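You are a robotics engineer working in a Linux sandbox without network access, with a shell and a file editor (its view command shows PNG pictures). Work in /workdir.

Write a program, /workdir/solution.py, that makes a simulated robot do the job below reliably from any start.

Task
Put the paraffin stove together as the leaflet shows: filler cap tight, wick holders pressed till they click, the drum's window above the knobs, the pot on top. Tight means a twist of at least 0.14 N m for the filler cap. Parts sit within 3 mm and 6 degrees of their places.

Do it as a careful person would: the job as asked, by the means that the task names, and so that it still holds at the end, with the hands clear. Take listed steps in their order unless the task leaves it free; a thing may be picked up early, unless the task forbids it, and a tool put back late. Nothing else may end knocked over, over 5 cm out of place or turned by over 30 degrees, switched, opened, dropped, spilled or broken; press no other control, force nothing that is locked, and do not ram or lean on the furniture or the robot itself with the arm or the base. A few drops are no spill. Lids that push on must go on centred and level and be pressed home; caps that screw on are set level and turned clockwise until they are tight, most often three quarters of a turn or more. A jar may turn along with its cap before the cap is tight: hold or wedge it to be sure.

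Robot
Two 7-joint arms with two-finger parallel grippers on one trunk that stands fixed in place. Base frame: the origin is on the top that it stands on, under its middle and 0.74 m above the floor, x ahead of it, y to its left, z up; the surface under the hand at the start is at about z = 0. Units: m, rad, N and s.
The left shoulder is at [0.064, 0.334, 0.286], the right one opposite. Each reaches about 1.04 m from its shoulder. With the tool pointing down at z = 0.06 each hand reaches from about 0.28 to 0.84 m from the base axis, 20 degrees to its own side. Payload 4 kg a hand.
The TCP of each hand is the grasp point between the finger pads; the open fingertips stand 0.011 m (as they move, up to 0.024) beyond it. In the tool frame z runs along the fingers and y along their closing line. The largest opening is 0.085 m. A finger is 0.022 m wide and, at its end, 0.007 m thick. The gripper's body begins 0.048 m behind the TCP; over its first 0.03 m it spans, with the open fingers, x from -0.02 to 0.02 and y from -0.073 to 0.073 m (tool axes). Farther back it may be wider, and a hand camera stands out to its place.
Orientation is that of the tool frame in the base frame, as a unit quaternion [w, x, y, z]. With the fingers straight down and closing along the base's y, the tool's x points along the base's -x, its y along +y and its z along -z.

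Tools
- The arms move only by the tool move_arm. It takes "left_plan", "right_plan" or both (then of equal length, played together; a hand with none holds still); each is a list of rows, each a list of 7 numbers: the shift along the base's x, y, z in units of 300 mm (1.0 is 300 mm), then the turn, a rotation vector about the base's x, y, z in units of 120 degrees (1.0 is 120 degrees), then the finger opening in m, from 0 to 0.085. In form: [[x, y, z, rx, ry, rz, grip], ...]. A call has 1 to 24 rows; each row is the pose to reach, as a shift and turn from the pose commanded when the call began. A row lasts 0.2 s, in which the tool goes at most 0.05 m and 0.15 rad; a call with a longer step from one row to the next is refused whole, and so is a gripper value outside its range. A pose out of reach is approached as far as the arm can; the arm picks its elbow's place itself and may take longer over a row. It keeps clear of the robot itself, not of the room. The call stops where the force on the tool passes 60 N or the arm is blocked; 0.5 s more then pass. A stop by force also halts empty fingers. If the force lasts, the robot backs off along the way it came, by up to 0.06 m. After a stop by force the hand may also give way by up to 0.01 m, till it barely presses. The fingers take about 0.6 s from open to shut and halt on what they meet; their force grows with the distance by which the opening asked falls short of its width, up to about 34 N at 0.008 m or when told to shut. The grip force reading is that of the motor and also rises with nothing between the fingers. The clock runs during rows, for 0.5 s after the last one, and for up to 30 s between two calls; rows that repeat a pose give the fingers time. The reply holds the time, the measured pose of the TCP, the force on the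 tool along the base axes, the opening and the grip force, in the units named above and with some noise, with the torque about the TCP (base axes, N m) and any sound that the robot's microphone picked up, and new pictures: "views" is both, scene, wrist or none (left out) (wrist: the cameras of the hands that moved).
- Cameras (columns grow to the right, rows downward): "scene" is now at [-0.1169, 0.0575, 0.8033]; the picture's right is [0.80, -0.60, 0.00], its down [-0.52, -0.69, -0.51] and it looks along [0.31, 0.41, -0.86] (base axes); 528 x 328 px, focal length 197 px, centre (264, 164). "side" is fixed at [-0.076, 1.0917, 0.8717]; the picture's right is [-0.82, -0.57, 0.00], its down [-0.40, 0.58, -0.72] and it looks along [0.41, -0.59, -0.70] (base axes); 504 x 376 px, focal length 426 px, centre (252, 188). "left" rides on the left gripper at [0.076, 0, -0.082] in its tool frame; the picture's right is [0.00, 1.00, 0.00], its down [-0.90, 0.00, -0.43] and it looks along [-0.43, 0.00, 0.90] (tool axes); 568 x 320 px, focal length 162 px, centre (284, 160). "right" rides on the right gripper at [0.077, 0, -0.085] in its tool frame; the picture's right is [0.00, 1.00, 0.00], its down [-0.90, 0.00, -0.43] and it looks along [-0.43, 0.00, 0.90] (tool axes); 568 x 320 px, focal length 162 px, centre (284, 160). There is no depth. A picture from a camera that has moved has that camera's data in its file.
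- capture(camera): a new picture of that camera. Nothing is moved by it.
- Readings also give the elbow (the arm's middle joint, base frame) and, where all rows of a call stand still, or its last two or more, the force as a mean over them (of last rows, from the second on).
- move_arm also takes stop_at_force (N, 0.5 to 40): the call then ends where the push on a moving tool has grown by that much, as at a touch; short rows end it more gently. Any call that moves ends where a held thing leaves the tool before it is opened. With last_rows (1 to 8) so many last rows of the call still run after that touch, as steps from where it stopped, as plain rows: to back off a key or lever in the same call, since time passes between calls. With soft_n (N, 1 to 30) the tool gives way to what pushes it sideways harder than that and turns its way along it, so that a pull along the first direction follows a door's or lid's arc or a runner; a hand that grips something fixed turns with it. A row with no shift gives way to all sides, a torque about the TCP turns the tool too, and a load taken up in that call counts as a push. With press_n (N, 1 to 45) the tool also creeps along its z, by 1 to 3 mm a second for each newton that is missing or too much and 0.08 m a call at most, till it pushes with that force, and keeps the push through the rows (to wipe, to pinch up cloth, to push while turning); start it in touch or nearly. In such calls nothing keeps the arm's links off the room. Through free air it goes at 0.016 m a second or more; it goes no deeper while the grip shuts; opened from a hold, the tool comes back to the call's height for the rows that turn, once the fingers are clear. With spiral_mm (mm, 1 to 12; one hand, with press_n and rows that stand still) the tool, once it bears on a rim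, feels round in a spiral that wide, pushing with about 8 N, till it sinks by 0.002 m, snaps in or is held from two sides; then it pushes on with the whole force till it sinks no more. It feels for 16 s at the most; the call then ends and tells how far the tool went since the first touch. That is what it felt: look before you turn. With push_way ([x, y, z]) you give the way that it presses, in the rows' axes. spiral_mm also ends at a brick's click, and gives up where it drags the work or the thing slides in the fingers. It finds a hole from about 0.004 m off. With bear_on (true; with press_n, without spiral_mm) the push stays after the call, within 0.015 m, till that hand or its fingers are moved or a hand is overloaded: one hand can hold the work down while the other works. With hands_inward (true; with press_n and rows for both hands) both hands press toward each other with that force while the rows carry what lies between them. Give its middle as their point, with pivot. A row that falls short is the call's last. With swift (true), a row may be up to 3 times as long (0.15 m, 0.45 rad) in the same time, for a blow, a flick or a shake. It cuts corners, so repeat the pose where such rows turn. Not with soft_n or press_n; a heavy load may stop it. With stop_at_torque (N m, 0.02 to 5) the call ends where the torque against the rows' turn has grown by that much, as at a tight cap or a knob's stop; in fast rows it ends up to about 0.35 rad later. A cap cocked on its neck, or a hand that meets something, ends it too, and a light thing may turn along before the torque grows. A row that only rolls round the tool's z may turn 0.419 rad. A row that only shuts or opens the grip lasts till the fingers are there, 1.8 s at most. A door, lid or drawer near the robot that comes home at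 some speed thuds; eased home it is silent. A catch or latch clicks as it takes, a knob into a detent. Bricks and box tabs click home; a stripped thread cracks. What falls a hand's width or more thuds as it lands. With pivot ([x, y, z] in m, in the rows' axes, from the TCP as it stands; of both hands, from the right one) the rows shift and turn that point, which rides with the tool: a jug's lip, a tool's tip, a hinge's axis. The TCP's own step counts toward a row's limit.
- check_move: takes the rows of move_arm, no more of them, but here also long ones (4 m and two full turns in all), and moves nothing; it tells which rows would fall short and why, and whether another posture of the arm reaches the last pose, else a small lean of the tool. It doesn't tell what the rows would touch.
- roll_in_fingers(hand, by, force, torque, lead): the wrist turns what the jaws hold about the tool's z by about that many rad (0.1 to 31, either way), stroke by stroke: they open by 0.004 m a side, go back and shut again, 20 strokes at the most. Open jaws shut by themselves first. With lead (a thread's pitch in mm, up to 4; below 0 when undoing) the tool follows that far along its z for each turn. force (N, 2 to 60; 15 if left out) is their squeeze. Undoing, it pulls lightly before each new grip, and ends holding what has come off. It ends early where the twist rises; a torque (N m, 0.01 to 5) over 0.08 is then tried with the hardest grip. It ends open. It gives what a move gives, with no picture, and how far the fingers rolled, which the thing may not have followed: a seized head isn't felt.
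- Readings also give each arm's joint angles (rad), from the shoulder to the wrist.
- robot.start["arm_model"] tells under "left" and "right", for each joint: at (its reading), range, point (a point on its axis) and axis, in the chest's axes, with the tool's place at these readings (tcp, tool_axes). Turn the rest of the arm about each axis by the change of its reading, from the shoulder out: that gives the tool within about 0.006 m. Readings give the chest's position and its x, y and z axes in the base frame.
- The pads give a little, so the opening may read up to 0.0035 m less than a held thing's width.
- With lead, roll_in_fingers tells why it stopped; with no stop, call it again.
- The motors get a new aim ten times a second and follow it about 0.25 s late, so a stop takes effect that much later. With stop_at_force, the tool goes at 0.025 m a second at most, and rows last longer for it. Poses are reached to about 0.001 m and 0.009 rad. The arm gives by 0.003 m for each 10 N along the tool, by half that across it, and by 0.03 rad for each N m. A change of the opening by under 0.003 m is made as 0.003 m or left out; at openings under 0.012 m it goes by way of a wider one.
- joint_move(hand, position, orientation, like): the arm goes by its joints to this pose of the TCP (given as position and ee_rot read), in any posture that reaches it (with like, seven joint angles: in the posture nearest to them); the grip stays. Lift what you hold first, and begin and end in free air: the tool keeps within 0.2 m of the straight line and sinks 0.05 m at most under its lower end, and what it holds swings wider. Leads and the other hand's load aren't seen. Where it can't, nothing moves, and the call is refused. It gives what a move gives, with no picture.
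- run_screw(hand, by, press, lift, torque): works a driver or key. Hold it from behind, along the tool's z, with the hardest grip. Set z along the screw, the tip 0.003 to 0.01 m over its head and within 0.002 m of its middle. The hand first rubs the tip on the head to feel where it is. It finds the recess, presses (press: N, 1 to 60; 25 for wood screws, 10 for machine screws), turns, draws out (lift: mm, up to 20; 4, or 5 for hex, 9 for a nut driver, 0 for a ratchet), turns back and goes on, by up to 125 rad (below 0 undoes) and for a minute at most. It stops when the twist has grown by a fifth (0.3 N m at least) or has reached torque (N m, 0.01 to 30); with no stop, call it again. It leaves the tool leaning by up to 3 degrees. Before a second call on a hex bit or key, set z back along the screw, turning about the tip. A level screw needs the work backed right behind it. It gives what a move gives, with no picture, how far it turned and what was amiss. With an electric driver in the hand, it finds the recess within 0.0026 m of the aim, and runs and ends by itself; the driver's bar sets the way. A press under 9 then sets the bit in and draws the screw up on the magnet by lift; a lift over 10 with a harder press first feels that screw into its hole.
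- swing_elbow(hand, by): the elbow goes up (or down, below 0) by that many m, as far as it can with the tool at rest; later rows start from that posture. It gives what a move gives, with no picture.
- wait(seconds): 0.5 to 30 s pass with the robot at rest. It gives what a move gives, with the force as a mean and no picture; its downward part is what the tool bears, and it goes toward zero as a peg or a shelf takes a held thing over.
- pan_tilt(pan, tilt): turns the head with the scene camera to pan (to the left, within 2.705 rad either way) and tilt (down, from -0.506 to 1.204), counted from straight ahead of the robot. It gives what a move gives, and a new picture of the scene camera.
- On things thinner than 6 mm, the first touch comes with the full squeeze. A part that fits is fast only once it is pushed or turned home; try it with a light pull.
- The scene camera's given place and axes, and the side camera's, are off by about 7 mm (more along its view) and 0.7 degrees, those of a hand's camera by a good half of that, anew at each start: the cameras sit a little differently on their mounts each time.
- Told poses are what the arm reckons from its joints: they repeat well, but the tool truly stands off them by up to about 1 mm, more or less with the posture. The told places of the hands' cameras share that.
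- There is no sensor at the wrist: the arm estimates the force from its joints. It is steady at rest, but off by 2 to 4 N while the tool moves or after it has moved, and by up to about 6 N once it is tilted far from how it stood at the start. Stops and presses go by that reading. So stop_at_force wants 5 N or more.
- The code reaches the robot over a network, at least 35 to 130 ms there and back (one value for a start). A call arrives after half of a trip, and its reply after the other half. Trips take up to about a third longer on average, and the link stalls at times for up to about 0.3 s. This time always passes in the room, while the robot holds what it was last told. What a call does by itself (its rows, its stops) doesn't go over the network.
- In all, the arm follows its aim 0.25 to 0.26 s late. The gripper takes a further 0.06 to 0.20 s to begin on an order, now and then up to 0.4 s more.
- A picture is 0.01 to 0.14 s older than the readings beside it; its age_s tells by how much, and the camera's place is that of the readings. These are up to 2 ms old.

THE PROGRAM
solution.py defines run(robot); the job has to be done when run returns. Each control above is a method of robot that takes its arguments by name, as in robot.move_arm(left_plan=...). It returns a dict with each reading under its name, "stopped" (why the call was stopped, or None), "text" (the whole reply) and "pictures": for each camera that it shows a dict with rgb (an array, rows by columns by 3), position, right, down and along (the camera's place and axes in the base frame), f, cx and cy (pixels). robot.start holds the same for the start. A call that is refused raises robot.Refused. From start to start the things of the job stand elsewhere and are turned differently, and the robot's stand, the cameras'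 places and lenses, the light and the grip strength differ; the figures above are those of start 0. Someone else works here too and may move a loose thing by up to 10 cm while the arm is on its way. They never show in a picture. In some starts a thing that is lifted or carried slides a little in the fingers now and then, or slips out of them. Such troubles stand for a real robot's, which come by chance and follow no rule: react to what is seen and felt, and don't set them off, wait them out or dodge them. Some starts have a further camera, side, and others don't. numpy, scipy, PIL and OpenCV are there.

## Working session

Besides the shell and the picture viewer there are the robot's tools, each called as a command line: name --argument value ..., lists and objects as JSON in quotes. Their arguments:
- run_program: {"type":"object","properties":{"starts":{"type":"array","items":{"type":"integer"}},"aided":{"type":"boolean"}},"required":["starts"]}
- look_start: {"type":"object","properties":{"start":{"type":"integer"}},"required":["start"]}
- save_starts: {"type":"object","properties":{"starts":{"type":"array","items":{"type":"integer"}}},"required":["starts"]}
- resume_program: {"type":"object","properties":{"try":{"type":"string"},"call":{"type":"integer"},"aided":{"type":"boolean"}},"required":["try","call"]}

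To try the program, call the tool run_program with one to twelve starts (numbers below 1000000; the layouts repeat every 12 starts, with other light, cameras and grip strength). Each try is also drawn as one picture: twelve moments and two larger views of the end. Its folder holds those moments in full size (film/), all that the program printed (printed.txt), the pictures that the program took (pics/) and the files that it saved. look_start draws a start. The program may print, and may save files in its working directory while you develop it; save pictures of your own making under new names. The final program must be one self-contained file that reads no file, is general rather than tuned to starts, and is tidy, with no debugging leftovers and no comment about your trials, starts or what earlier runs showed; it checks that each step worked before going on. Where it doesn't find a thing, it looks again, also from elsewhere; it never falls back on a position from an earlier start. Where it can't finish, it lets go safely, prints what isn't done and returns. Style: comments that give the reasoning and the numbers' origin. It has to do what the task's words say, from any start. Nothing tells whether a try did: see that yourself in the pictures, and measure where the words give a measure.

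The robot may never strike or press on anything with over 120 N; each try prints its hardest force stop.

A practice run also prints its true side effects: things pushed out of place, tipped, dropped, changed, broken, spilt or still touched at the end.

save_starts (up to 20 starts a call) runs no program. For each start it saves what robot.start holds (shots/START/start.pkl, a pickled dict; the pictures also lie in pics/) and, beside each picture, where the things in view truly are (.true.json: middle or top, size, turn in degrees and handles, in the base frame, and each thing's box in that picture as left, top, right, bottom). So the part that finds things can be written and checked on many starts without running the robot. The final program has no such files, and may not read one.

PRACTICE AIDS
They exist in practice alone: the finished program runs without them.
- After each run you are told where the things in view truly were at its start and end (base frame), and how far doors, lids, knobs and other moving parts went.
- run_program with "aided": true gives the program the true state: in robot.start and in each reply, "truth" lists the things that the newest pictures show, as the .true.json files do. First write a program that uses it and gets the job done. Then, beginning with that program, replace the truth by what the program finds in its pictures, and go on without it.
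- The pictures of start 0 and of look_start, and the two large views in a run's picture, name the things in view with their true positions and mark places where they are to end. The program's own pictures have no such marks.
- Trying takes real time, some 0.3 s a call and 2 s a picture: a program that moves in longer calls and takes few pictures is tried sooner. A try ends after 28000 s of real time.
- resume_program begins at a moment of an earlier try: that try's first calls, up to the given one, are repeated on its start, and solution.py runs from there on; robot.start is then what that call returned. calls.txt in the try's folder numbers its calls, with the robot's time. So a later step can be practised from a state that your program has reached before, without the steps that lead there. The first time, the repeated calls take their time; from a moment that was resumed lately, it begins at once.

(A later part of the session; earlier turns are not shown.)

```bash
cd /workdir; cat src/a_vision.py
```

```text
"""Puts the paraffin stove together in the leaflet's order.

Every thing has a model of its edges.  A hand's camera fits these models to
its pictures: on the trays, in the fingers and on the stove.  A planner picks
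the hand, turn and lean that reach a part and its seat without touching
anything else.  Each step is checked before the next: the grip by the fingers'
opening, the seat by its height and by a picture, a wick holder by its click
and the filler cap by the twist that it bears.

Units are m, rad and N; poses are 4 x 4 matrices.
"""
from contextlib import suppress

import cv2
import numpy as np
from scipy.ndimage import distance_transform_edt
from scipy.optimize import least_squares
from scipy.spatial.transform import Rotation

UP = np.array([0.0, 0.0, 1.0])
rad = np.radians
norm = np.linalg.norm


class Trouble(Exception):
    """A step did not work; the text says what was seen or felt."""


# ---------------------------------------------------------------- poses

def pose(place=(0, 0, 0), turn=(0, 0, 0)):
    """The pose at a place, turned by a rotation vector."""
    T = np.eye(4)
    T[:3, :3] = cv2.Rodrigues(np.array(turn, float))[0]
    T[:3, 3] = place
    return T


def upright(place, yaw=0.0):
    return pose(place, (0, 0, yaw))


def inv(T):
    return np.linalg.inv(T)


def apply(T, points):
    return points @ T[:3, :3].T + T[:3, 3]


def yaw_of(T):
    return np.arctan2(T[1, 0] - T[0, 1], T[0, 0] + T[1, 1])


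def turn_of(T):
    return Rotation.from_matrix(T[:3, :3]).as_rotvec()


def wrap(angle, period=2 * np.pi):
    return (angle + period / 2) % period - period / 2


def radial(angle):
    """Level unit vectors at these angles from x."""
    angle = np.asarray(angle, float)
    return np.stack([np.cos(angle), np.sin(angle), 0 * angle], -1)


def unit(v):
    return v / np.maximum(norm(v, axis=-1, keepdims=True), 1e-12)


def best_of(options):
    """That one of the tuples whose first item is the greatest."""
    return max(options, key=lambda option: option[0])


def grid(*axes):
    """All combinations of the axes' values, one to a row."""
    return np.stack(np.meshgrid(*axes, indexing="ij"), -1).reshape(-1, len(axes))


def span(half, step):
    """Values a step apart from -half to half."""
    n = int(round(half / step))
    return np.arange(-n, n + 1) * step


# ---------------------------------------------------------------- shapes

# An edge's contrast: weights on (red, green, blue) whose sum is larger inside
# the edge than outside.  ANY is for edges whose sign depends on the light.
ANY = np.zeros(3)
LIGHT = np.array([0.58, 0.58, 0.58])
WHITE = np.array([0.3, 0.3, 0.9])
BRASS = np.array([1.0, 0.0, -0.6])      # against enamel, even in a highlight
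NO_BLUE = np.array([0.3, 0.0, -1.1])    # brass against tray and table
TEAL = np.array([-1.2, 0.3, 0.3])
FRAME = np.array([0.8, 0.0, -1.2])      # brass against cream; blind to the panes' edges beside it
PANE = np.array([-1.0, -0.3, 0.7])      # dark against brass; blind to the frame's edge


class Shape:
    """The edges and the bulk of a thing, in its own frame (origin at its foot).

    lathes: turned bodies as (x, y, bore, outline's contrast, [(r, z), ...]),
        the outer profile from the foot up.
    rings: level circles that show as edges, (x, y, r, z, contrast).
    lines: other edges, (points, outward directions, contrast, test); the test
        tells from the direction to the eye where a point shows.
    bulk: further upright tubes that hide things and are in the hand's way.
    """

    def __init__(self, lathes, rings, lines=(), bulk=()):
        self.lathes, self.rings, self.lines = lathes, rings, lines
        solids = list(bulk)
        for x, y, bore, _, profile in lathes:
            for (r0, z0), (r1, z1) in zip(profile, profile[1:]):
                n = 1 + int(abs(r1 - r0) / 0.003)
                r, z = np.linspace(r0, r1, n + 1), np.linspace(z0, z1, n + 1)
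                solids += [(x, y, bore, min(r[i:i + 2]), z[i], z[i + 1]) for i in range(n) if z1 > z0]
        self.solids = np.array(solids)      # upright tubes: x, y, inner r, outer r, foot, top
        self.radius = (norm(self.solids[:, :2], axis=1) + self.solids[:, 3]).max()
        self.height = self.solids[:, 5].max()

    def edges(self, eye, step):
        """Rows of (point, tangent, outward direction, contrast) as seen from the eye."""
        rows = [np.zeros((0, 12))]

        def add(point, tangent, out, contrast):
            rows.append(np.hstack(np.broadcast_arrays(point, tangent, out, contrast)))

        def circle(r):
            n = max(16, int(2 * np.pi * r / step))
            return radial(np.arange(n) * 2 * np.pi / n)

        for x, y, r, z, contrast in self.rings:
            out = circle(r)
            add([x, y, z] + r * out, np.cross(UP, out), out, contrast)
        for x, y, _, contrast, profile in self.lathes:
            if contrast is None:
                continue
            e = eye - [x, y, 0]
            below = (0.0, -1.0)
            for (r0, z0), (r1, z1) in zip(profile, profile[1:]):
                face = (z1 - z0, r0 - r1)   # the band's normal: outward and upward parts
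                # A corner of the profile is outline where one of its two faces looks at the eye.
                out = circle(r0)
                front = [nr * (out @ e - r0) + nz * (e[2] - z0) > 0 for nr, nz in (below, face)]
                out = out[front[0] != front[1]]
                add([x, y, z0] + r0 * out, np.cross(UP, out), out, contrast)
                below = face
                # The band itself is outline along the two lines where the view grazes it.
                cosine = (r0 - face[1] / max(face[0], 1e-9) * (e[2] - z0)) / max(norm(e[:2]), 1e-9)
                n = int((z1 - z0) / step + 0.5)
                if abs(cosine) < 0.9 and n:
                    t = (np.arange(n)[:, None] + 0.5) / n
                    for out in radial(np.arctan2(e[1], e[0]) + np.arccos(cosine) * np.array([-1, 1])):
                        along = (r1 - r0) * out + (z1 - z0) * UP
                        add([x, y, z0] + r0 * out + t * along, unit(along), out, contrast)
        for points, out, contrast, test in self.lines:
            keep = test(unit(eye - points), points, out) & (np.arange(len(points)) % max(1, round(step / 0.001)) == 0)
            add(points[keep], unit(np.gradient(points, axis=0))[keep], out[keep], contrast)
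        return np.vstack(rows)

    def hides(self, points, eye):
        """Which points have some of this body between them and the eye; its skin of 0.3 mm doesn't count."""
        x, y, inner, outer, foot, top = self.solids.T[:, :, None]
        ray = eye - points
        rise = np.where(np.abs(ray[:, 2]) < 1e-6, 1e-6, ray[:, 2])
        ends = (foot + 3e-4 - points[:, 2]) / rise, (top - 3e-4 - points[:, 2]) / rise
        t0, t1 = np.maximum(np.minimum(*ends), 0), np.minimum(np.maximum(*ends), 1)
        px, py = points[:, 0] - x, points[:, 1] - y
        nearest = -(px * ray[:, 0] + py * ray[:, 1]) / np.maximum((ray[:, :2] ** 2).sum(1), 1e-12)
        r0, r1, least = (np.hypot(px + t * ray[:, 0], py + t * ray[:, 1])
                         for t in (t0, t1, np.clip(nearest, t0, np.maximum(t0, t1))))
        return ((t1 > t0) & (least < outer - 3e-4) & (np.maximum(r0, r1) > inner + 3e-4)).any(0)

    def distance(self, points):
        """How far the points (of any array shape) lie outside this body."""
        best = np.full(points.shape[:-1], np.inf)
        for x, y, inner, outer, foot, top in self.solids:
            r = np.hypot(points[..., 0] - x, points[..., 1] - y)
            side = np.maximum(r - outer, inner - r) if inner else r - outer
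            level = np.maximum(points[..., 2] - top, foot - points[..., 2])
            outside = np.hypot(np.maximum(side, 0), np.maximum(level, 0))
            best = np.minimum(best, outside + np.minimum(np.maximum(side, level), 0))
        return best


def stretch(a, b):
    """Points a millimetre apart from a to b."""
    return np.linspace(a, b, int(norm(np.subtract(b, a)) / 0.001) + 2)


# The sizes of the things were measured on close pictures of them.  The wick tubes and the filler neck
# are given in the tank's frame; a tray's floor lies so high over the table.
TUBES = 0.037 * radial(rad([90, 210, 330]))
NECK = np.array([0.126, 0.0, 0.0])
TRAY_FLOOR = 0.006


def tank_shape(x0=-0.091, x1=0.157, half=0.0867, corner=0.035, top=0.0473):
    """Origin under the middle of the brass ring, x toward the filler neck, knobs at -y."""
    centres = np.array([[x1 - corner, half - corner, top], [x0 + corner, half - corner, top],
                        [x0 + corner, corner - half, top], [x1 - corner, corner - half, top]])
    points, outs = [], []
    for i, centre in enumerate(centres):
        arc = radial(rad(90 * i + np.linspace(1, 89, 46)))
        side = stretch(centre, centres[(i + 1) % 4])
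        outs += [arc, np.tile(radial(rad(90 * i + 90)), (len(side), 1))]
        points += [centre + corner * arc, side + corner * outs[-1]]
    # The top's border is a sharp edge only where the wall under it faces away.
    border = (np.vstack(points), np.vstack(outs), TEAL, lambda eye, _, out: (eye * out).sum(1) < -0.05)
    lathes = [(x, y, 0, None, [(0.010, 0.05), (0.010, 0.078)]) for x, y, _ in TUBES]
    lathes += [(0, 0, 0.062, None, [(0.0645, 0.05), (0.0645, 0.0605)]),
               (NECK[0], 0, 0, None, [(0.016, 0.05), (0.016, 0.0604), (0.010, 0.0604), (0.010, 0.072)])]
    rings = [(0, 0, 0.0645, 0.0605, BRASS), (0, 0, 0.062, 0.0605, -BRASS),
             (NECK[0], 0, 0.010, 0.072, BRASS), (NECK[0], 0, 0.016, 0.0604, BRASS)]
    rings += [(x, y, 0.010, 0.078, BRASS) for x, y, _ in TUBES]
    bulk = [(x, y, 0, corner, 0, top) for x, y, _ in centres]
    bulk += [(x, 0, 0, half, 0, top) for x in (x0 + half, x1 - half)]
    return Shape(lathes, rings, [border], bulk)


def drum_shape():
    """The window lies at -y: a brass frame round two dark panes, as (from, to, foot, top) on the wall."""
    def on_wall(a, b):
        s, z = stretch(a, b).T
        return 0.070 * radial(s / 0.070 - np.pi / 2) + z[:, None] * UP

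    def in_sight(eye, points, _):
        return (eye * unit(points * [1, 1, 0])).sum(1) > 0.1

    lines = []
    for left, right, low, high, contrast in ((-0.0255, 0.0255, 0.0294, 0.0695, FRAME),
                                             (-0.0212, -0.0015, 0.0336, 0.0651, PANE),
                                             (0.0015, 0.0212, 0.0336, 0.0651, PANE)):
        for sign, s, z in ((-1, left, low), (1, right, high)):
            side, level = on_wall((s, low), (s, high)), on_wall((left, z), (right, z))
            lines += [(side, sign * unit(np.cross(UP, side)), contrast, in_sight),
                      (level, np.tile(sign * UP, (len(level), 1)), contrast, in_sight)]
    return Shape([(0, 0, 0.0665, ANY, [(0.070, 0), (0.070, 0.110)])],
                 [(0, 0, 0.070, 0.110, LIGHT), (0, 0, 0.0665, 0.110, -LIGHT), (0, 0, 0.0665, 0, ANY)], lines)


def grate_shape(half=0.0036, hub=0.0187, inner=0.0568):
    """A ring whose lip sinks into the drum, and six spokes, one of them along x."""
    lines = []
    for k in range(6):
        for sign in (-1, 1):
            out = sign * radial(rad(60 * k + 90))
            points = stretch(0.024 * radial(rad(60 * k)), 0.050 * radial(rad(60 * k))) + half * out + 0.022 * UP
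            lines.append((points, np.tile(out, (len(points), 1)), ANY, lambda eye, *_: eye[:, 2] > 0))
    spokes = [(*(r * radial(rad(60 * k)))[:2], 0, half + 0.0005, 0.012, 0.022)
              for k in range(6) for r in np.arange(0.022, inner, 0.007)]
    return Shape([(0, 0, inner, None, [(0.064, 0), (0.064, 0.009), (0.072, 0.009), (0.072, 0.022)])],
                 [(0, 0, r, 0.022, ANY) for r in (0.072, inner, hub)],
                 lines, [(0, 0, 0, hub, 0.012, 0.022)] + spokes)


SHAPES = {
    "tank": tank_shape(),
    "wick holder": Shape(
        [(0, 0, 0.0117, NO_BLUE, [(0.0204, 0), (0.0204, 0.0048), (0.016, 0.007), (0.016, 0.030)]),
         (0, 0, 0.0117, None, [(0.0151, 0.030), (0.0151, 0.036)])],
        [(0, 0, 0.0151, 0.036, WHITE), (0, 0, 0.0117, 0.036, -WHITE)]),
    "filler cap": Shape(
        [(0, 0, 0, NO_BLUE, [(0.0164, 0), (0.0164, 0.0177), (0.0143, 0.021)])],
        [(0, 0, 0.0143, 0.021, ANY)]),
    "flame cap": Shape(
        [(0, 0, 0, ANY, [(0.0205, 0), (0.0205, 0.0543)])],
        [(0, 0, 0.0205, 0.0543, ANY), (0, 0, 0.0205, 0.046, -WHITE), (0, 0, 0.0205, 0.015, WHITE)]),   # a matt sleeve
    "drum": drum_shape(),
    "grate": grate_shape(),
    "pot": Shape(
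        [(0, 0, 0, ANY, [(0.0274, 0), (0.0365, 0.0143), (0.0388, 0.0335), (0.0342, 0.0538),
                         (0.0257, 0.0698), (0.0269, 0.0921)]),
         (0, 0, 0, None, [(0.0089, 0.0921), (0.0089, 0.108)])],
        [(0, 0, 0.0269, 0.0921, ANY), (0, 0, 0.0089, 0.108, ANY)]),
}
# A part that lies catches the light otherwise, and shows the dark opening in its foot, which tells its ends apart.
LYING = {
    "wick holder": Shape(
        [(0, 0, 0.0117, ANY, [(0.0204, 0), (0.0204, 0.0048), (0.016, 0.0052), (0.016, 0.030), (0.0151, 0.036)])],
        [(0, 0, 0.016, 0.030, ANY), (0, 0, 0.0151, 0.036, ANY), (0, 0, 0.0117, 0.036, -LIGHT),
         (0, 0, 0.0117, 0, -LIGHT)]),
    "filler cap": Shape(
        [(0, 0, 0, ANY, [(0.0164, 0), (0.0164, 0.0177), (0.0143, 0.021)])],
        [(0, 0, 0.0143, 0.021, ANY), (0, 0, 0.011, 0, -LIGHT)]),
    "flame cap": Shape(
        [(0, 0, 0, ANY, [(0.0205, 0), (0.0205, 0.0543)])],
        [(0, 0, 0.0205, 0.0543, ANY), (0, 0, 0.0172, 0, -LIGHT)]),
}
# A material that a thing must show on a circle (r, z); the edges of tank and drum are proof enough.
MARKS = {"wick holder": ("brass", 0.0185, 0.005), "filler cap": ("brass", 0.008, 0.021),
         "flame cap": ("grey", 0.012, 0.055), "grate": ("dark", 0.0645, 0.022), "pot": ("dark", 0.018, 0.092)}
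# After what turn about its axis a thing looks the same; 0 for any.
PERIOD = {"tank": 2 * np.pi, "drum": 2 * np.pi, "grate": np.pi / 3}


def finger_tip(gap):
    """How far the fingertips stand beyond the TCP: they swing on links of 0.057 m."""
    return np.sqrt(0.057 ** 2 - (gap / 2 - 0.005) ** 2) - 0.032


def finger_boxes(gap):
    """The fingers, their links and the palm as boxes (low corner, high corner) in the tool frame.

    The sizes are the gripper's stated ones, filled in from how it shows in the pictures.
    """
    y, tip = gap / 2, finger_tip(gap)
    one = [((-0.011, y, tip - 0.038), (0.011, y + 0.008, tip)),
           ((-0.0135, y, tip - 0.06), (0.0135, y + 0.026, tip - 0.036)),
           ((-0.02, min(y, 0.02), -0.10), (0.02, max(y + 0.033, 0.064), tip - 0.048))]
    other = [((a[0], -b[1], a[2]), (b[0], -a[1], b[2])) for a, b in one]
    return np.array(one + other + [((-0.0375, -0.043, -0.13), (0.0375, 0.043, -0.066))])


class Thing:
    """A thing in the room.  It stands free, or rides on a parent: a hand or the tank."""

    def __init__(self, kind, local, parent=None):
< truncated lines 324-522 >
...se(m[:3], m[3:]) for m in moves]) @ inv(frame)
    score = np.zeros(len(moves))
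    for view in views:
        edges = Edges(view, riders(thing, things), things, spacing=4.0)
        if len(edges.points):
            score += edges.score(motions)
    thing.pose = motions[score.argmax()] @ thing.pose
    return score.max()


def fit(thing, things, views, slack, hand=None, reaches=(3, 2, 1.5, 1.5)):
    """Moves the thing, with what rides on it, till its edges lie on those in the views.

    slack: how far it is expected to be off, as shift and turn about its foot (0: fixed).
    With a hand, the mount of that hand's camera is fitted too, with its stated error as the slack.
    reaches: how many pixels from the model the edges are sought, round by round.
    """
    sigma = np.r_[slack, [0.008] * 3 + [0.012] * 3 if hand else [0] * 6]
    free = np.flatnonzero(sigma)
    foot, mount, x = thing.place, hand and hand.mount, np.zeros(12)
    first = pose(-foot) @ thing.pose

    def put(x):
        thing.pose = pose(foot + x[:3], x[3:6]) @ first
        if hand:
            hand.mount = mount @ pose(x[6:9], x[9:])

    for reach in reaches:
        found = [e for e in (Edges(v, riders(thing, things), things) for v in views) if len(e.points)]
        if not found:
            break
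        own = [apply(inv(thing.pose), e.points) for e in found]
        offset, strength = np.hstack([e.match(reach) for e in found])

        def shifts(x):
            put(x)
            return np.hstack([((e.view.project(apply(thing.pose, p)) - e.pixels) * e.across).sum(1)
                              for e, p in zip(found, own)])

        J = np.array([shifts(x + 1e-5 * np.eye(12)[i]) / 1e-5 for i in free]).T
        step = np.zeros(len(free))
        for _ in range(6):      # Gauss-Newton with Cauchy weights, so that wrong matches count little
            w = np.clip((strength - 4) / 20, 0, 1) / (1 + ((offset - J @ step) / (0.3 * reach)) ** 2)
            step = np.linalg.solve(J.T * w @ J + np.diag(sigma[free] ** -2.0),
                                   J.T * w @ offset - x[free] / sigma[free] ** 2)
        x[free] += step
        put(x)


def support(group, things, views):
    """The share of the group's visible edge points that lie on an edge; under 40 points count less.

    On an edge is within a pixel of a step of 7 grey levels, which is more than the grain makes.
    A model in its right place has about 0.6 to 0.9.
    """
    good = total = 0
    for view in views:
        edges = Edges(view, group, things)
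        if len(edges.points):
            offset, strength = edges.match(2.5)
            good, total = good + np.sum((np.abs(offset) < 0.9) & (strength > 7)), total + len(offset)
    return good / max(total, 40)


def share(material, points, things, views):
    """The share of the points in sight that have the material's colour (None if none is in sight)."""
    values = []
    for view in views:
        values += list(sample(view.colour(material), view.project(points[view.shows(points, things)])))
    return np.mean(values) if values else None


def ring_votes(thing, things, views, near, reach, cell=0.002):
    """Places within reach of `near` where the upright thing's rings show, the likeliest first.

    Each picture is laid flat at a ring's height; there, edges vote for the
    middles that they run round.
    """
    axis = span(reach + 0.08, cell)
    plane = (grid(axis, axis, [0.0]) + [near[0], near[1], thing.place[2]]).reshape(len(axis), len(axis), 3)
    rings = {}
    for rider in riders(thing, things):
        for x, y, r, z, _ in rider.shape.rings:
            centre = apply(inv(thing.pose) @ rider.pose, np.array([x, y, z]))
            if norm(centre[:2]) < 0.004 and z > 0:
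                rings.setdefault(centre[2], []).append(r)
    votes, seen = 0, 0.3
    for z, radii in rings.items():
        x, y = np.meshgrid(*[span(max(radii) + cell, cell)] * 2, indexing="ij")
        band = sum(np.maximum(1 - np.abs(np.hypot(x, y) - r) / cell, 0) / r for r in radii)
        band, angle = (band / band.sum()).astype(np.float32), 2 * np.arctan2(y, x).astype(np.float32)
        for view in views:
            pixels = view.project(plane + z * UP)
            flat, shown = sample(view.rgb, pixels), sample(view.open, pixels)
            gx, gy = cv2.Sobel(flat, -1, 0, 1), cv2.Sobel(flat, -1, 1, 0)
            xx, yy, xy = ((a * b) @ np.ones(3, np.float32) for a, b in ((gx, gx), (gy, gy), (gx, gy)))
            weight = shown / (xx + yy + 60 ** 2)       # all clear edges weigh alike, and the grain little
            votes = votes + (cv2.filter2D((xx - yy) * weight, -1, band * np.cos(angle))
                             + cv2.filter2D(2 * xy * weight, -1, band * np.sin(angle)))
            seen = seen + cv2.filter2D(shown, -1, band)
    votes = votes / seen * (norm(plane[..., :2] - near[:2], axis=-1) < reach)
    peaks = (votes == cv2.dilate(votes, np.ones((9, 9)))) & (votes > 0.12)
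    return plane[peaks][np.argsort(-votes[peaks])]


def overlaps(thing, things):
    """Whether the thing's middle lies where another thing stands."""
    middle = thing.middle * [1, 1, 0]
    for other in things:
        if other is not thing and other.parent is None:
            solids = other.shape.solids
            feet = apply(other.pose, np.c_[solids[:, :2], solids[:, 4:].mean(1)]) * [1, 1, 0]
            if (norm(feet - middle, axis=1) < solids[:, 3] + 0.008).any():
                return True
    return False


def plausible(thing, things, views, least):
    """Whether the views show the thing where it is thought to be, by its edges and its colour.

    A third of the marked circle is enough, since highlights and shade take the colour from the rest.
    """
    material, r, z = MARKS.get(thing.kind, (None, 0, 0))
    points = apply(thing.pose, r * radial(np.arange(24) * np.pi / 12) + (z + 0.001) * UP)
    colour = share(material, points, things, views) if material and not thing.fallen else None
    return (colour is None or colour > 0.35) and support(riders(thing, things), things, views) > least


def read_window(drum, things, views):
    """Turns the drum's model to where its window shows as a dark patch on the wall; tells if it does.

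    If it doesn't, the window is supposed in the middle of the wall's unseen part.
    """
    angles = rad(np.arange(0, 360, 2))
    outward = radial(angles) @ drum.pose[:3, :3].T
    dark, seen = np.zeros(180), np.zeros(180)
    for view in views:
        # Each spot is compared with the bare wall above it, which has the same light.
        points = [apply(drum.pose, 0.0705 * radial(angles) + z * UP) for z in (0.084, 0.042, 0.049, 0.056)]
        wall, *greens = sample(view.rgb, view.project(np.array(points)))[..., 1] + 1
        for spots, green in zip(points[1:], greens):
            shown = view.shows(spots, things) & view.shows(points[0], things)
            shown &= (unit(view.eye - spots) * outward).sum(1) > 0.1
            dark, seen = dark + shown * np.clip((0.85 - green / wall) / 0.2, 0, 1), seen + shown
    # The panes span 34 degrees; cream wall has to show beside them.  A perfect match scores 2.
    apart = np.abs(wrap(angles[:, None] - angles))
    template = (apart < rad(15)) / 15 - ((apart > rad(23)) & (apart < rad(35))) / 12
    score = template @ ((2 * dark - seen) / np.maximum(seen, 1))
    found = score.max() > 1.2
    if not found:
        score = np.cos(apart) @ (seen == 0)
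    drum.pose = drum.pose @ upright((0, 0, 0), angles[score.argmax()] + np.pi / 2)
    if found:
        search(drum, things, views, grid(*[[0]] * 5, span(rad(10), rad(1))))
        fit(drum, things, views, [0.002, 0.002, 0, 0, 0, 0.05])
    return found


def settle(thing, things, views, turn=0.0, sink=0.0):
    """Fits a standing thing that is up to 0.01 m, and up to `turn`, off its supposed pose."""
    step = 0.9 * min(norm(v.eye - thing.place) for v in views) / views[0].f      # about a pixel
    shifts = grid(*[span(0.01, max(step, 0.001))] * 2, [0], [0], [0], [0])
    search(thing, things, views, shifts)
    if turn and thing.kind in ("tank", "grate"):
        first, options = thing.pose, []
        for yaw in span(turn, rad(20)):     # which edges show, and how they run, changes with the turn
            thing.pose = first @ upright((0, 0, 0), yaw)
            score = search(thing, things, views, grid(*[[0]] * 5, span(min(turn, rad(10.5)), rad(1.5))))
            options.append((score, thing.pose))
        thing.pose = best_of(options)[1]
        search(thing, things, views, shifts)
    fit(thing, things, views, [0.004, 0.004, sink, 0, 0, 0.03 * thing.turns])


def stand(thing, things, views):
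    """Sets a free thing on the tray's floor or on the table, whichever shows round it; tells if one does."""
    ring = thing.place * [1, 1, 0] + (thing.shape.radius + 0.01) * radial(np.arange(36) * np.pi / 18)
    tray, table = (share(m, ring, things, views) or 0 for m in ("tray", "table"))
    thing.pose = upright([*thing.place[:2], 0.0 if table > tray else TRAY_FLOOR], yaw_of(thing.pose))
    return tray + table > 0.3


def find(thing, things, views, near, reach, sink=0.0):
    """Looks for an upright thing within reach of a place.  Leaves its pose as it was if it fails.

    sink: how far its height may be off, as it is with a camera that is not calibrated yet.
    """
    before = thing.pose
    options = [(0.0, before)]
    thing.pose = upright([*before[:2, 3], 0.0 if thing.kind == "tank" else TRAY_FLOOR], yaw_of(before))
    for place in ring_votes(thing, things, views, near, reach)[:15]:
        thing.pose = upright(place, yaw_of(before))
        if overlaps(thing, things) or thing.kind != "tank" and not stand(thing, things, views):
            continue
        settle(thing, things, views, PERIOD.get(thing.kind, 0) / 2, sink)
        # Off the plain trays there are patterns, which fit up to half of any model's edges by chance.
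        least = 0.5 if thing.kind == "tank" or thing.place[2] > TRAY_FLOOR / 2 else 0.6
        if plausible(thing, things, views, least) and not overlaps(thing, things):
            options.append((support(riders(thing, things), things, views), thing.pose))
            if options[-1][0] > 0.65:       # more than one small part's outline has in common with another's
                break
    thing.pose = best_of(options)[1]
    return len(options) > 1


def find_fallen(part, things, views, spot):
    """Looks within 0.024 m of a spot for a part that leans or lies; tells if it shows, in whatever pose.

    Its axis is tried in all directions, 22.5 degrees apart, each time resting on the floor.  The best
    few are fitted freely, since it may lie on a tray's rim; each mm by which they then miss the floor
    counts against them.  They have to beat the present pose clearly.
    """
    options, guesses = [(support([part], things, views) + 0.05, part.pose)], []
    part.pose = pose(spot)
    stand(part, things, views)
    floor, shifts = part.place[2], grid(*[span(0.024, 0.002)] * 2, [0], [0], [0], [0])
    for tilt in rad(np.arange(0, 181, 22.5)):
        for yaw in np.linspace(0, 2 * np.pi, max(1, round(16 * np.sin(tilt))), endpoint=False):
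            part.pose = upright((0, 0, 0), yaw) @ pose(turn=(0, tilt, 0))
            part.pose = pose([*(spot - part.middle)[:2], floor - part.lowest]) @ part.pose
            search(part, things, views, shifts)
            guesses.append((support([part], things, views), part.pose))
    for _, guess in sorted(guesses, key=lambda guess: -guess[0])[:12]:
        part.pose = guess
        fit(part, things, views, [0.005, 0.005, 0.004, 0.2, 0.2, 0.2], reaches=(4, 3, 2, 1.5, 1.5))
        if not overlaps(part, things):
            options.append((support([part], things, views) - 15 * abs(part.lowest - floor), part.pose))
    score, part.pose = best_of(options)
    if not part.fallen:
        part.pose = upright([*part.middle[:2], floor])
    return score > 0.5


def follow(thing, things, views):
    """Measures a standing thing anew; tells if it still shows.

    It is sought within 2 mm, then within 0.01 m, then as far as someone may have moved it (0.1 m).
    """
    before, kept = thing.pose, support(riders(thing, things), things, views)
    fit(thing, things, views, [0.0015, 0.0015, 0, 0, 0, 0.01 * thing.turns])
    if support(riders(thing, things), things, views) > max(0.65, kept - 0.1):
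        return True
    settle(thing, things, views, rad(4))
    if plausible(thing, things, views, max(0.45, kept + 0.15)):
        return True
    thing.pose = before     # a poor view is no reason to change a good measure
    # In the hand's shadow few edges show; if it is found nowhere else, its colour has to do.
    return (plausible(thing, things, views, 0.33) or find(thing, things, views, thing.place, 0.13)
            or thing.kind in MARKS and plausible(thing, things, views, 0.15))


def follow_held(part, things, view, pads):
    """Measures how a held part sits between the pads (a pose): it mostly stays, may slide down, and seldom turns.

    Each of these is tried in turn unless the fit is `good` already; the rarer it is, the more support
    it has to gain (`doubt`).  One picture tells distance badly, so a fit that has the part rise is not believed.
    """
    kept = part.pose
    options = [(support([part], things, [view]) + 0.12, kept)]
    slides = grid([0], [0], np.arange(-0.02, -0.001, 0.0005), [0], [0], [0])
    turns = grid(span(0.003, 0.0015), [0], np.arange(0, 0.013, 0.0015), [0], span(0.3, 0.05), [0])
    for moves, frame, sink, doubt, good in ((np.zeros((1, 6)), kept, 0, 0, 1), (slides, kept, 0.002, 0.03, 0.8),
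                                            (turns, pads, 0.002, 0.15, 0.65)):
        if best_of(options)[0] < good:
            part.pose = kept
            search(part, things, [view], moves, frame)
            fit(part, things, [view], [0.002, 0.002, sink, 0.06, 0.06, 0.02 * (part.kind in PERIOD)])
            if part.place[2] < kept[2, 3] + 0.001:
                options.append((support([part], things, [view]) - doubt, part.pose))
    part.pose = best_of(options)[1]
    DEV["options"] = options  #DEV


def colour_peaks(material, height, size, views, count, things=()):
    """The middles of the largest patches of a material, of about that size, on a level plane and off the things."""
    x, y = np.arange(-0.3, 1.2, 0.01), np.arange(-1.1, 1.1, 0.01)       # all that the arms reach
    plane = grid(x, y, [height]).reshape(len(x), len(y), 3)
    hits, seen = 0, 0.5
    for view in views:
        pixels = view.project(plane)
        hit = sample(view.colour(material), pixels)
        hit[hit > 0] *= view.shows(plane[hit > 0], things)
        hits, seen = hits + hit, seen + sample(view.open, pixels)
    cover = cv2.GaussianBlur(hits / seen, (0, 0), size / 0.03)
    peaks = (cover == cv2.dilate(cover, np.ones((2 * round(size / 0.02) + 1,) * 2))) & (cover > 0.1)
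    return plane[peaks][np.argsort(-cover[peaks])][:count]
```

```bash
cd /workdir; sed -n 322,525p src/a_vision.py
```

```text
    def __init__(self, kind, local, parent=None):
        self.kind, self.local, self.parent = kind, local, parent
        self.home = None        # where its foot last stood flat on a tray or the table

    @property
    def shape(self):
        lies = self.kind in LYING and self.parent is None and self.tilt > rad(45)
        return (LYING if lies else SHAPES)[self.kind]

    @property
    def pose(self):
        return self.local if self.parent is None else self.parent.pose @ self.local

    @pose.setter
    def pose(self, T):
        self.local = T if self.parent is None else inv(self.parent.pose) @ T

    @property
    def place(self):
        return self.pose[:3, 3]

    @property
    def middle(self):
        return apply(self.pose, self.shape.height / 2 * UP)

    @property
    def lowest(self):
        """The height of a turned part's lowest point."""
        r, heights = self.shape.solids[:, 3:4], self.shape.solids[:, 4:]
        return self.place[2] + (heights * np.cos(self.tilt) - r * np.sin(self.tilt)).min()

    @property
    def tilt(self):
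        return np.arccos(np.clip(self.pose[2, 2], -1, 1))

    @property
    def grounded(self):
        """Whether it is loose on a tray or the table, and not up on the stove."""
        return self.parent is None and self.lowest < 0.03

    @property
    def fallen(self):
        return self.parent is None and self.tilt > rad(8)

    @property
    def turns(self):
        """Whether a turn about the vertical changes its look."""
        return self.kind in PERIOD or self.fallen

    def attach(self, parent):
        T = self.pose
        self.parent = parent
        self.pose = T


# ---------------------------------------------------------------- pictures

# The table's red/green and blue/green, as a mean over many cameras.
TABLE = np.array([0.83, 1.0, 0.885], np.float32)
# Least and most red/green, blue/green and green, once the cast is taken out.  Ratios ignore light and shade.
MATERIALS = {
    "table": ((0.68, 0.72, 35), (0.92, 0.97, 256)),
    "tray": ((0.98, 0.64, 35), (1.2, 0.88, 256)),
    "teal": ((0.0, 0.7, 25), (0.66, 1.2, 256)),
    "brass": ((0.9, 0.0, 20), (2.5, 0.62, 257)),
    "grey": ((0.86, 0.89, 20), (1.08, 1.2, 257)),
    "dark": ((0.85, 0.92, 10), (1.1, 1.25, 150)),
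}


def balanced(rgb):
    """Takes out a camera's colour cast, which is up to 10 %; the table shows in any picture and is the reference."""
    smooth = cv2.GaussianBlur(rgb, (0, 0), 1.0) + 1
    ratios = smooth / smooth[..., 1:2]
    table = (np.abs(ratios / TABLE - 1) < 0.14).all(-1) & (smooth[..., 1] > 50)
    return rgb * TABLE / np.median(ratios[table], axis=0) if table.mean() > 0.03 else rgb


def told_pose(picture):
    """The camera's pose as a picture tells it: x to the right, y down, z along the view."""
    T = np.eye(4)
    T[:3] = np.array([picture[k] for k in ("right", "down", "along", "position")]).T
    T[:3, :3] = Rotation.from_matrix(T[:3, :3]).as_matrix()
    return T


def sample(image, pixels):
    """The image's values at pixel positions of any array shape; zero outside."""
    flat = pixels.reshape(-1, 2).astype(np.float32)
    padded = np.resize(flat, (-(-len(flat) // 1024) or 1, 1024, 2))     # remap takes no very long rows
    values = cv2.remap(image, padded, None, cv2.INTER_LINEAR)
    return values.reshape((-1,) + image.shape[2:])[:len(flat)].reshape(pixels.shape[:-1] + image.shape[2:])


class View:
    """One picture.  That of a hand's camera takes its pose from the tool and the mount."""

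    def __init__(self, picture, hand=None):
        self.rgb = cv2.GaussianBlur(balanced(np.asarray(picture["rgb"], np.float32)), (0, 0), 0.5)
        self.f, self.centre = picture["f"], np.array([picture["cx"], picture["cy"]]) - 0.5
        self.hand, self.base = hand, told_pose(picture) if hand is None else hand.pose
        self.open = np.zeros(self.rgb.shape[:2], np.float32)      # 1 where the room shows
        self.open[4:-4, 4:-4] = 1
        self.masks = {}
        if hand is not None:
            margin = 0.002 if hand.calibrated else 0.012       # how far off the camera's mount may be
            for low, high in finger_boxes(hand.gap):
                corners = grid(*np.array([low - margin, high + margin]).T)
                depth = apply(inv(hand.mount), corners)[:, 2]
                corners[:, 2] += np.maximum(0.008 - depth, 0) / hand.mount[2, 2]      # keeps them ahead of the lens
                outline = cv2.convexHull(self.project(apply(self.base, corners)).astype(np.int32))
                cv2.fillConvexPoly(self.open, outline, 0)

    @property
    def pose(self):
        return self.base if self.hand is None else self.base @ self.hand.mount

    @property
    def eye(self):
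        return self.pose[:3, 3]

    def project(self, points):
        seen = apply(inv(self.pose), points)
        pixels = seen[..., :2] / np.maximum(seen[..., 2:], 0.005) * self.f + self.centre
        return np.where(seen[..., 2:] > 0.005, pixels, -1e4)

    def shows(self, points, things):
        """Which points lie in the picture, behind neither the fingers nor one of the things."""
        seen = sample(self.open, self.project(points)) > 0.99
        for thing in things:
            back = inv(thing.pose)
            seen[seen] = ~thing.shape.hides(apply(back, points[seen]), apply(back, self.eye))
        return seen

    def colour(self, material):
        """1 where the picture has that material's colour."""
        if material not in self.masks:
            r, g, b = cv2.GaussianBlur(self.rgb, (0, 0), 0.6).transpose(2, 0, 1) + 1
            low, high = MATERIALS[material]
            self.masks[material] = cv2.inRange(np.dstack([r / g, b / g, g]), low, high) / np.float32(255) * self.open
        return self.masks[material]


class Edges:
    """The edge points of some things that a view should show, in the base frame, `spacing` pixels apart."""

    def __init__(self, view, group, things, spacing=2.0):
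        rows = []
        for thing in group:
            T = thing.pose
            eye = apply(inv(T), view.eye)
            e = thing.shape.edges(eye, spacing * norm(eye - thing.shape.height * UP) / view.f)
            rows.append(np.hstack([apply(T, e[:, :3]), e[:, 3:6] @ T[:3, :3].T, e[:, 6:9] @ T[:3, :3].T, e[:, 9:]]))
        rows = np.vstack(rows)
        rows = rows[view.shows(rows[:, :3], things)]
        self.view, self.points, self.contrast = view, rows[:, :3], rows[:, 9:]
        self.pixels = view.project(self.points)
        self.along = unit(view.project(self.points + 1e-4 * rows[:, 3:6]) - self.pixels)
        across = self.along[:, ::-1] * [1, -1]
        outward = view.project(self.points + 1e-4 * rows[:, 6:9]) - self.pixels
        self.across = across * np.sign((outward * across).sum(1, keepdims=True) + 1e-12)

    def strength(self, step):
        """A colour step (inside less outside; edge points first) in the sense expected."""
        contrast = self.contrast.reshape((len(step),) + (1,) * (step.ndim - 2) + (3,))
        return np.where(contrast.any(-1), (step * contrast).sum(-1), norm(step, axis=-1))

    def score(self, motions):
        """For each motion of the things, how many points then lie on a fitting edge; 30 grey levels count in full."""
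        moved = np.einsum("mij,nj->nmi", motions[:, :3, :3], self.points) + motions[:, :3, 3]
        pixels = self.view.project(moved)
        across, along = (sample(self.view.rgb, pixels - d[:, None]) - sample(self.view.rgb, pixels + d[:, None])
                         for d in (self.across, self.along))
        fits = np.clip((self.strength(across) - norm(along, axis=-1)) / 30, 0, 1)
        return (fits * sample(self.view.open, pixels)).sum(0)

    def match(self, reach):
        """For each point, how many pixels outward the picture's edge lies, and how strong it is."""
        t = span(reach + 1, 0.5)
        line = self.pixels[:, None] + self.across[:, None] * t[:, None]
        profile = sum(sample(self.view.rgb, line + k * self.along[:, None]) for k in (-1, 0, 1)) / 3
        g, t = self.strength(profile[:, :-2] - profile[:, 2:]), t[2:-2]
        a, b, c = g[:, :-2], g[:, 1:-1], g[:, 2:]
        rank = np.where((b >= a) & (b > c), b * np.exp(-(t / reach) ** 2), 0)
        best = np.arange(len(g)), rank.argmax(1)
        a, b, c = a[best], b[best], c[best]     # a parabola through these puts the peak between the samples
        return t[best[1]] + 0.25 * (a - c) / np.minimum(a - 2 * b + c, -1e-6), np.where(rank[best] > 0, b, 0)


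def riders(thing, things):
    """The thing and what rides on it, but for the burners once the drum keeps them in the dark."""
    group = [t for t in things if t.parent is thing]
    dark = ("wick holder", "flame cap") if any(t.kind == "drum" for t in group) else ()
    return [thing] + [t for t in group if t.kind not in dark]


def search(thing, things, views, moves, frame=None):
    """Applies the small move (shift and turn in a frame, or about its foot) that fits best; returns its score."""
    frame = pose(thing.place) if frame is None else frame
    motions = frame @ np.array([pose(m[:3], m[3:]) for m in moves]) @ inv(frame)
    score = np.zeros(len(moves))
    for view in views:
        edges = Edges(view, riders(thing, things), things, spacing=4.0)
```

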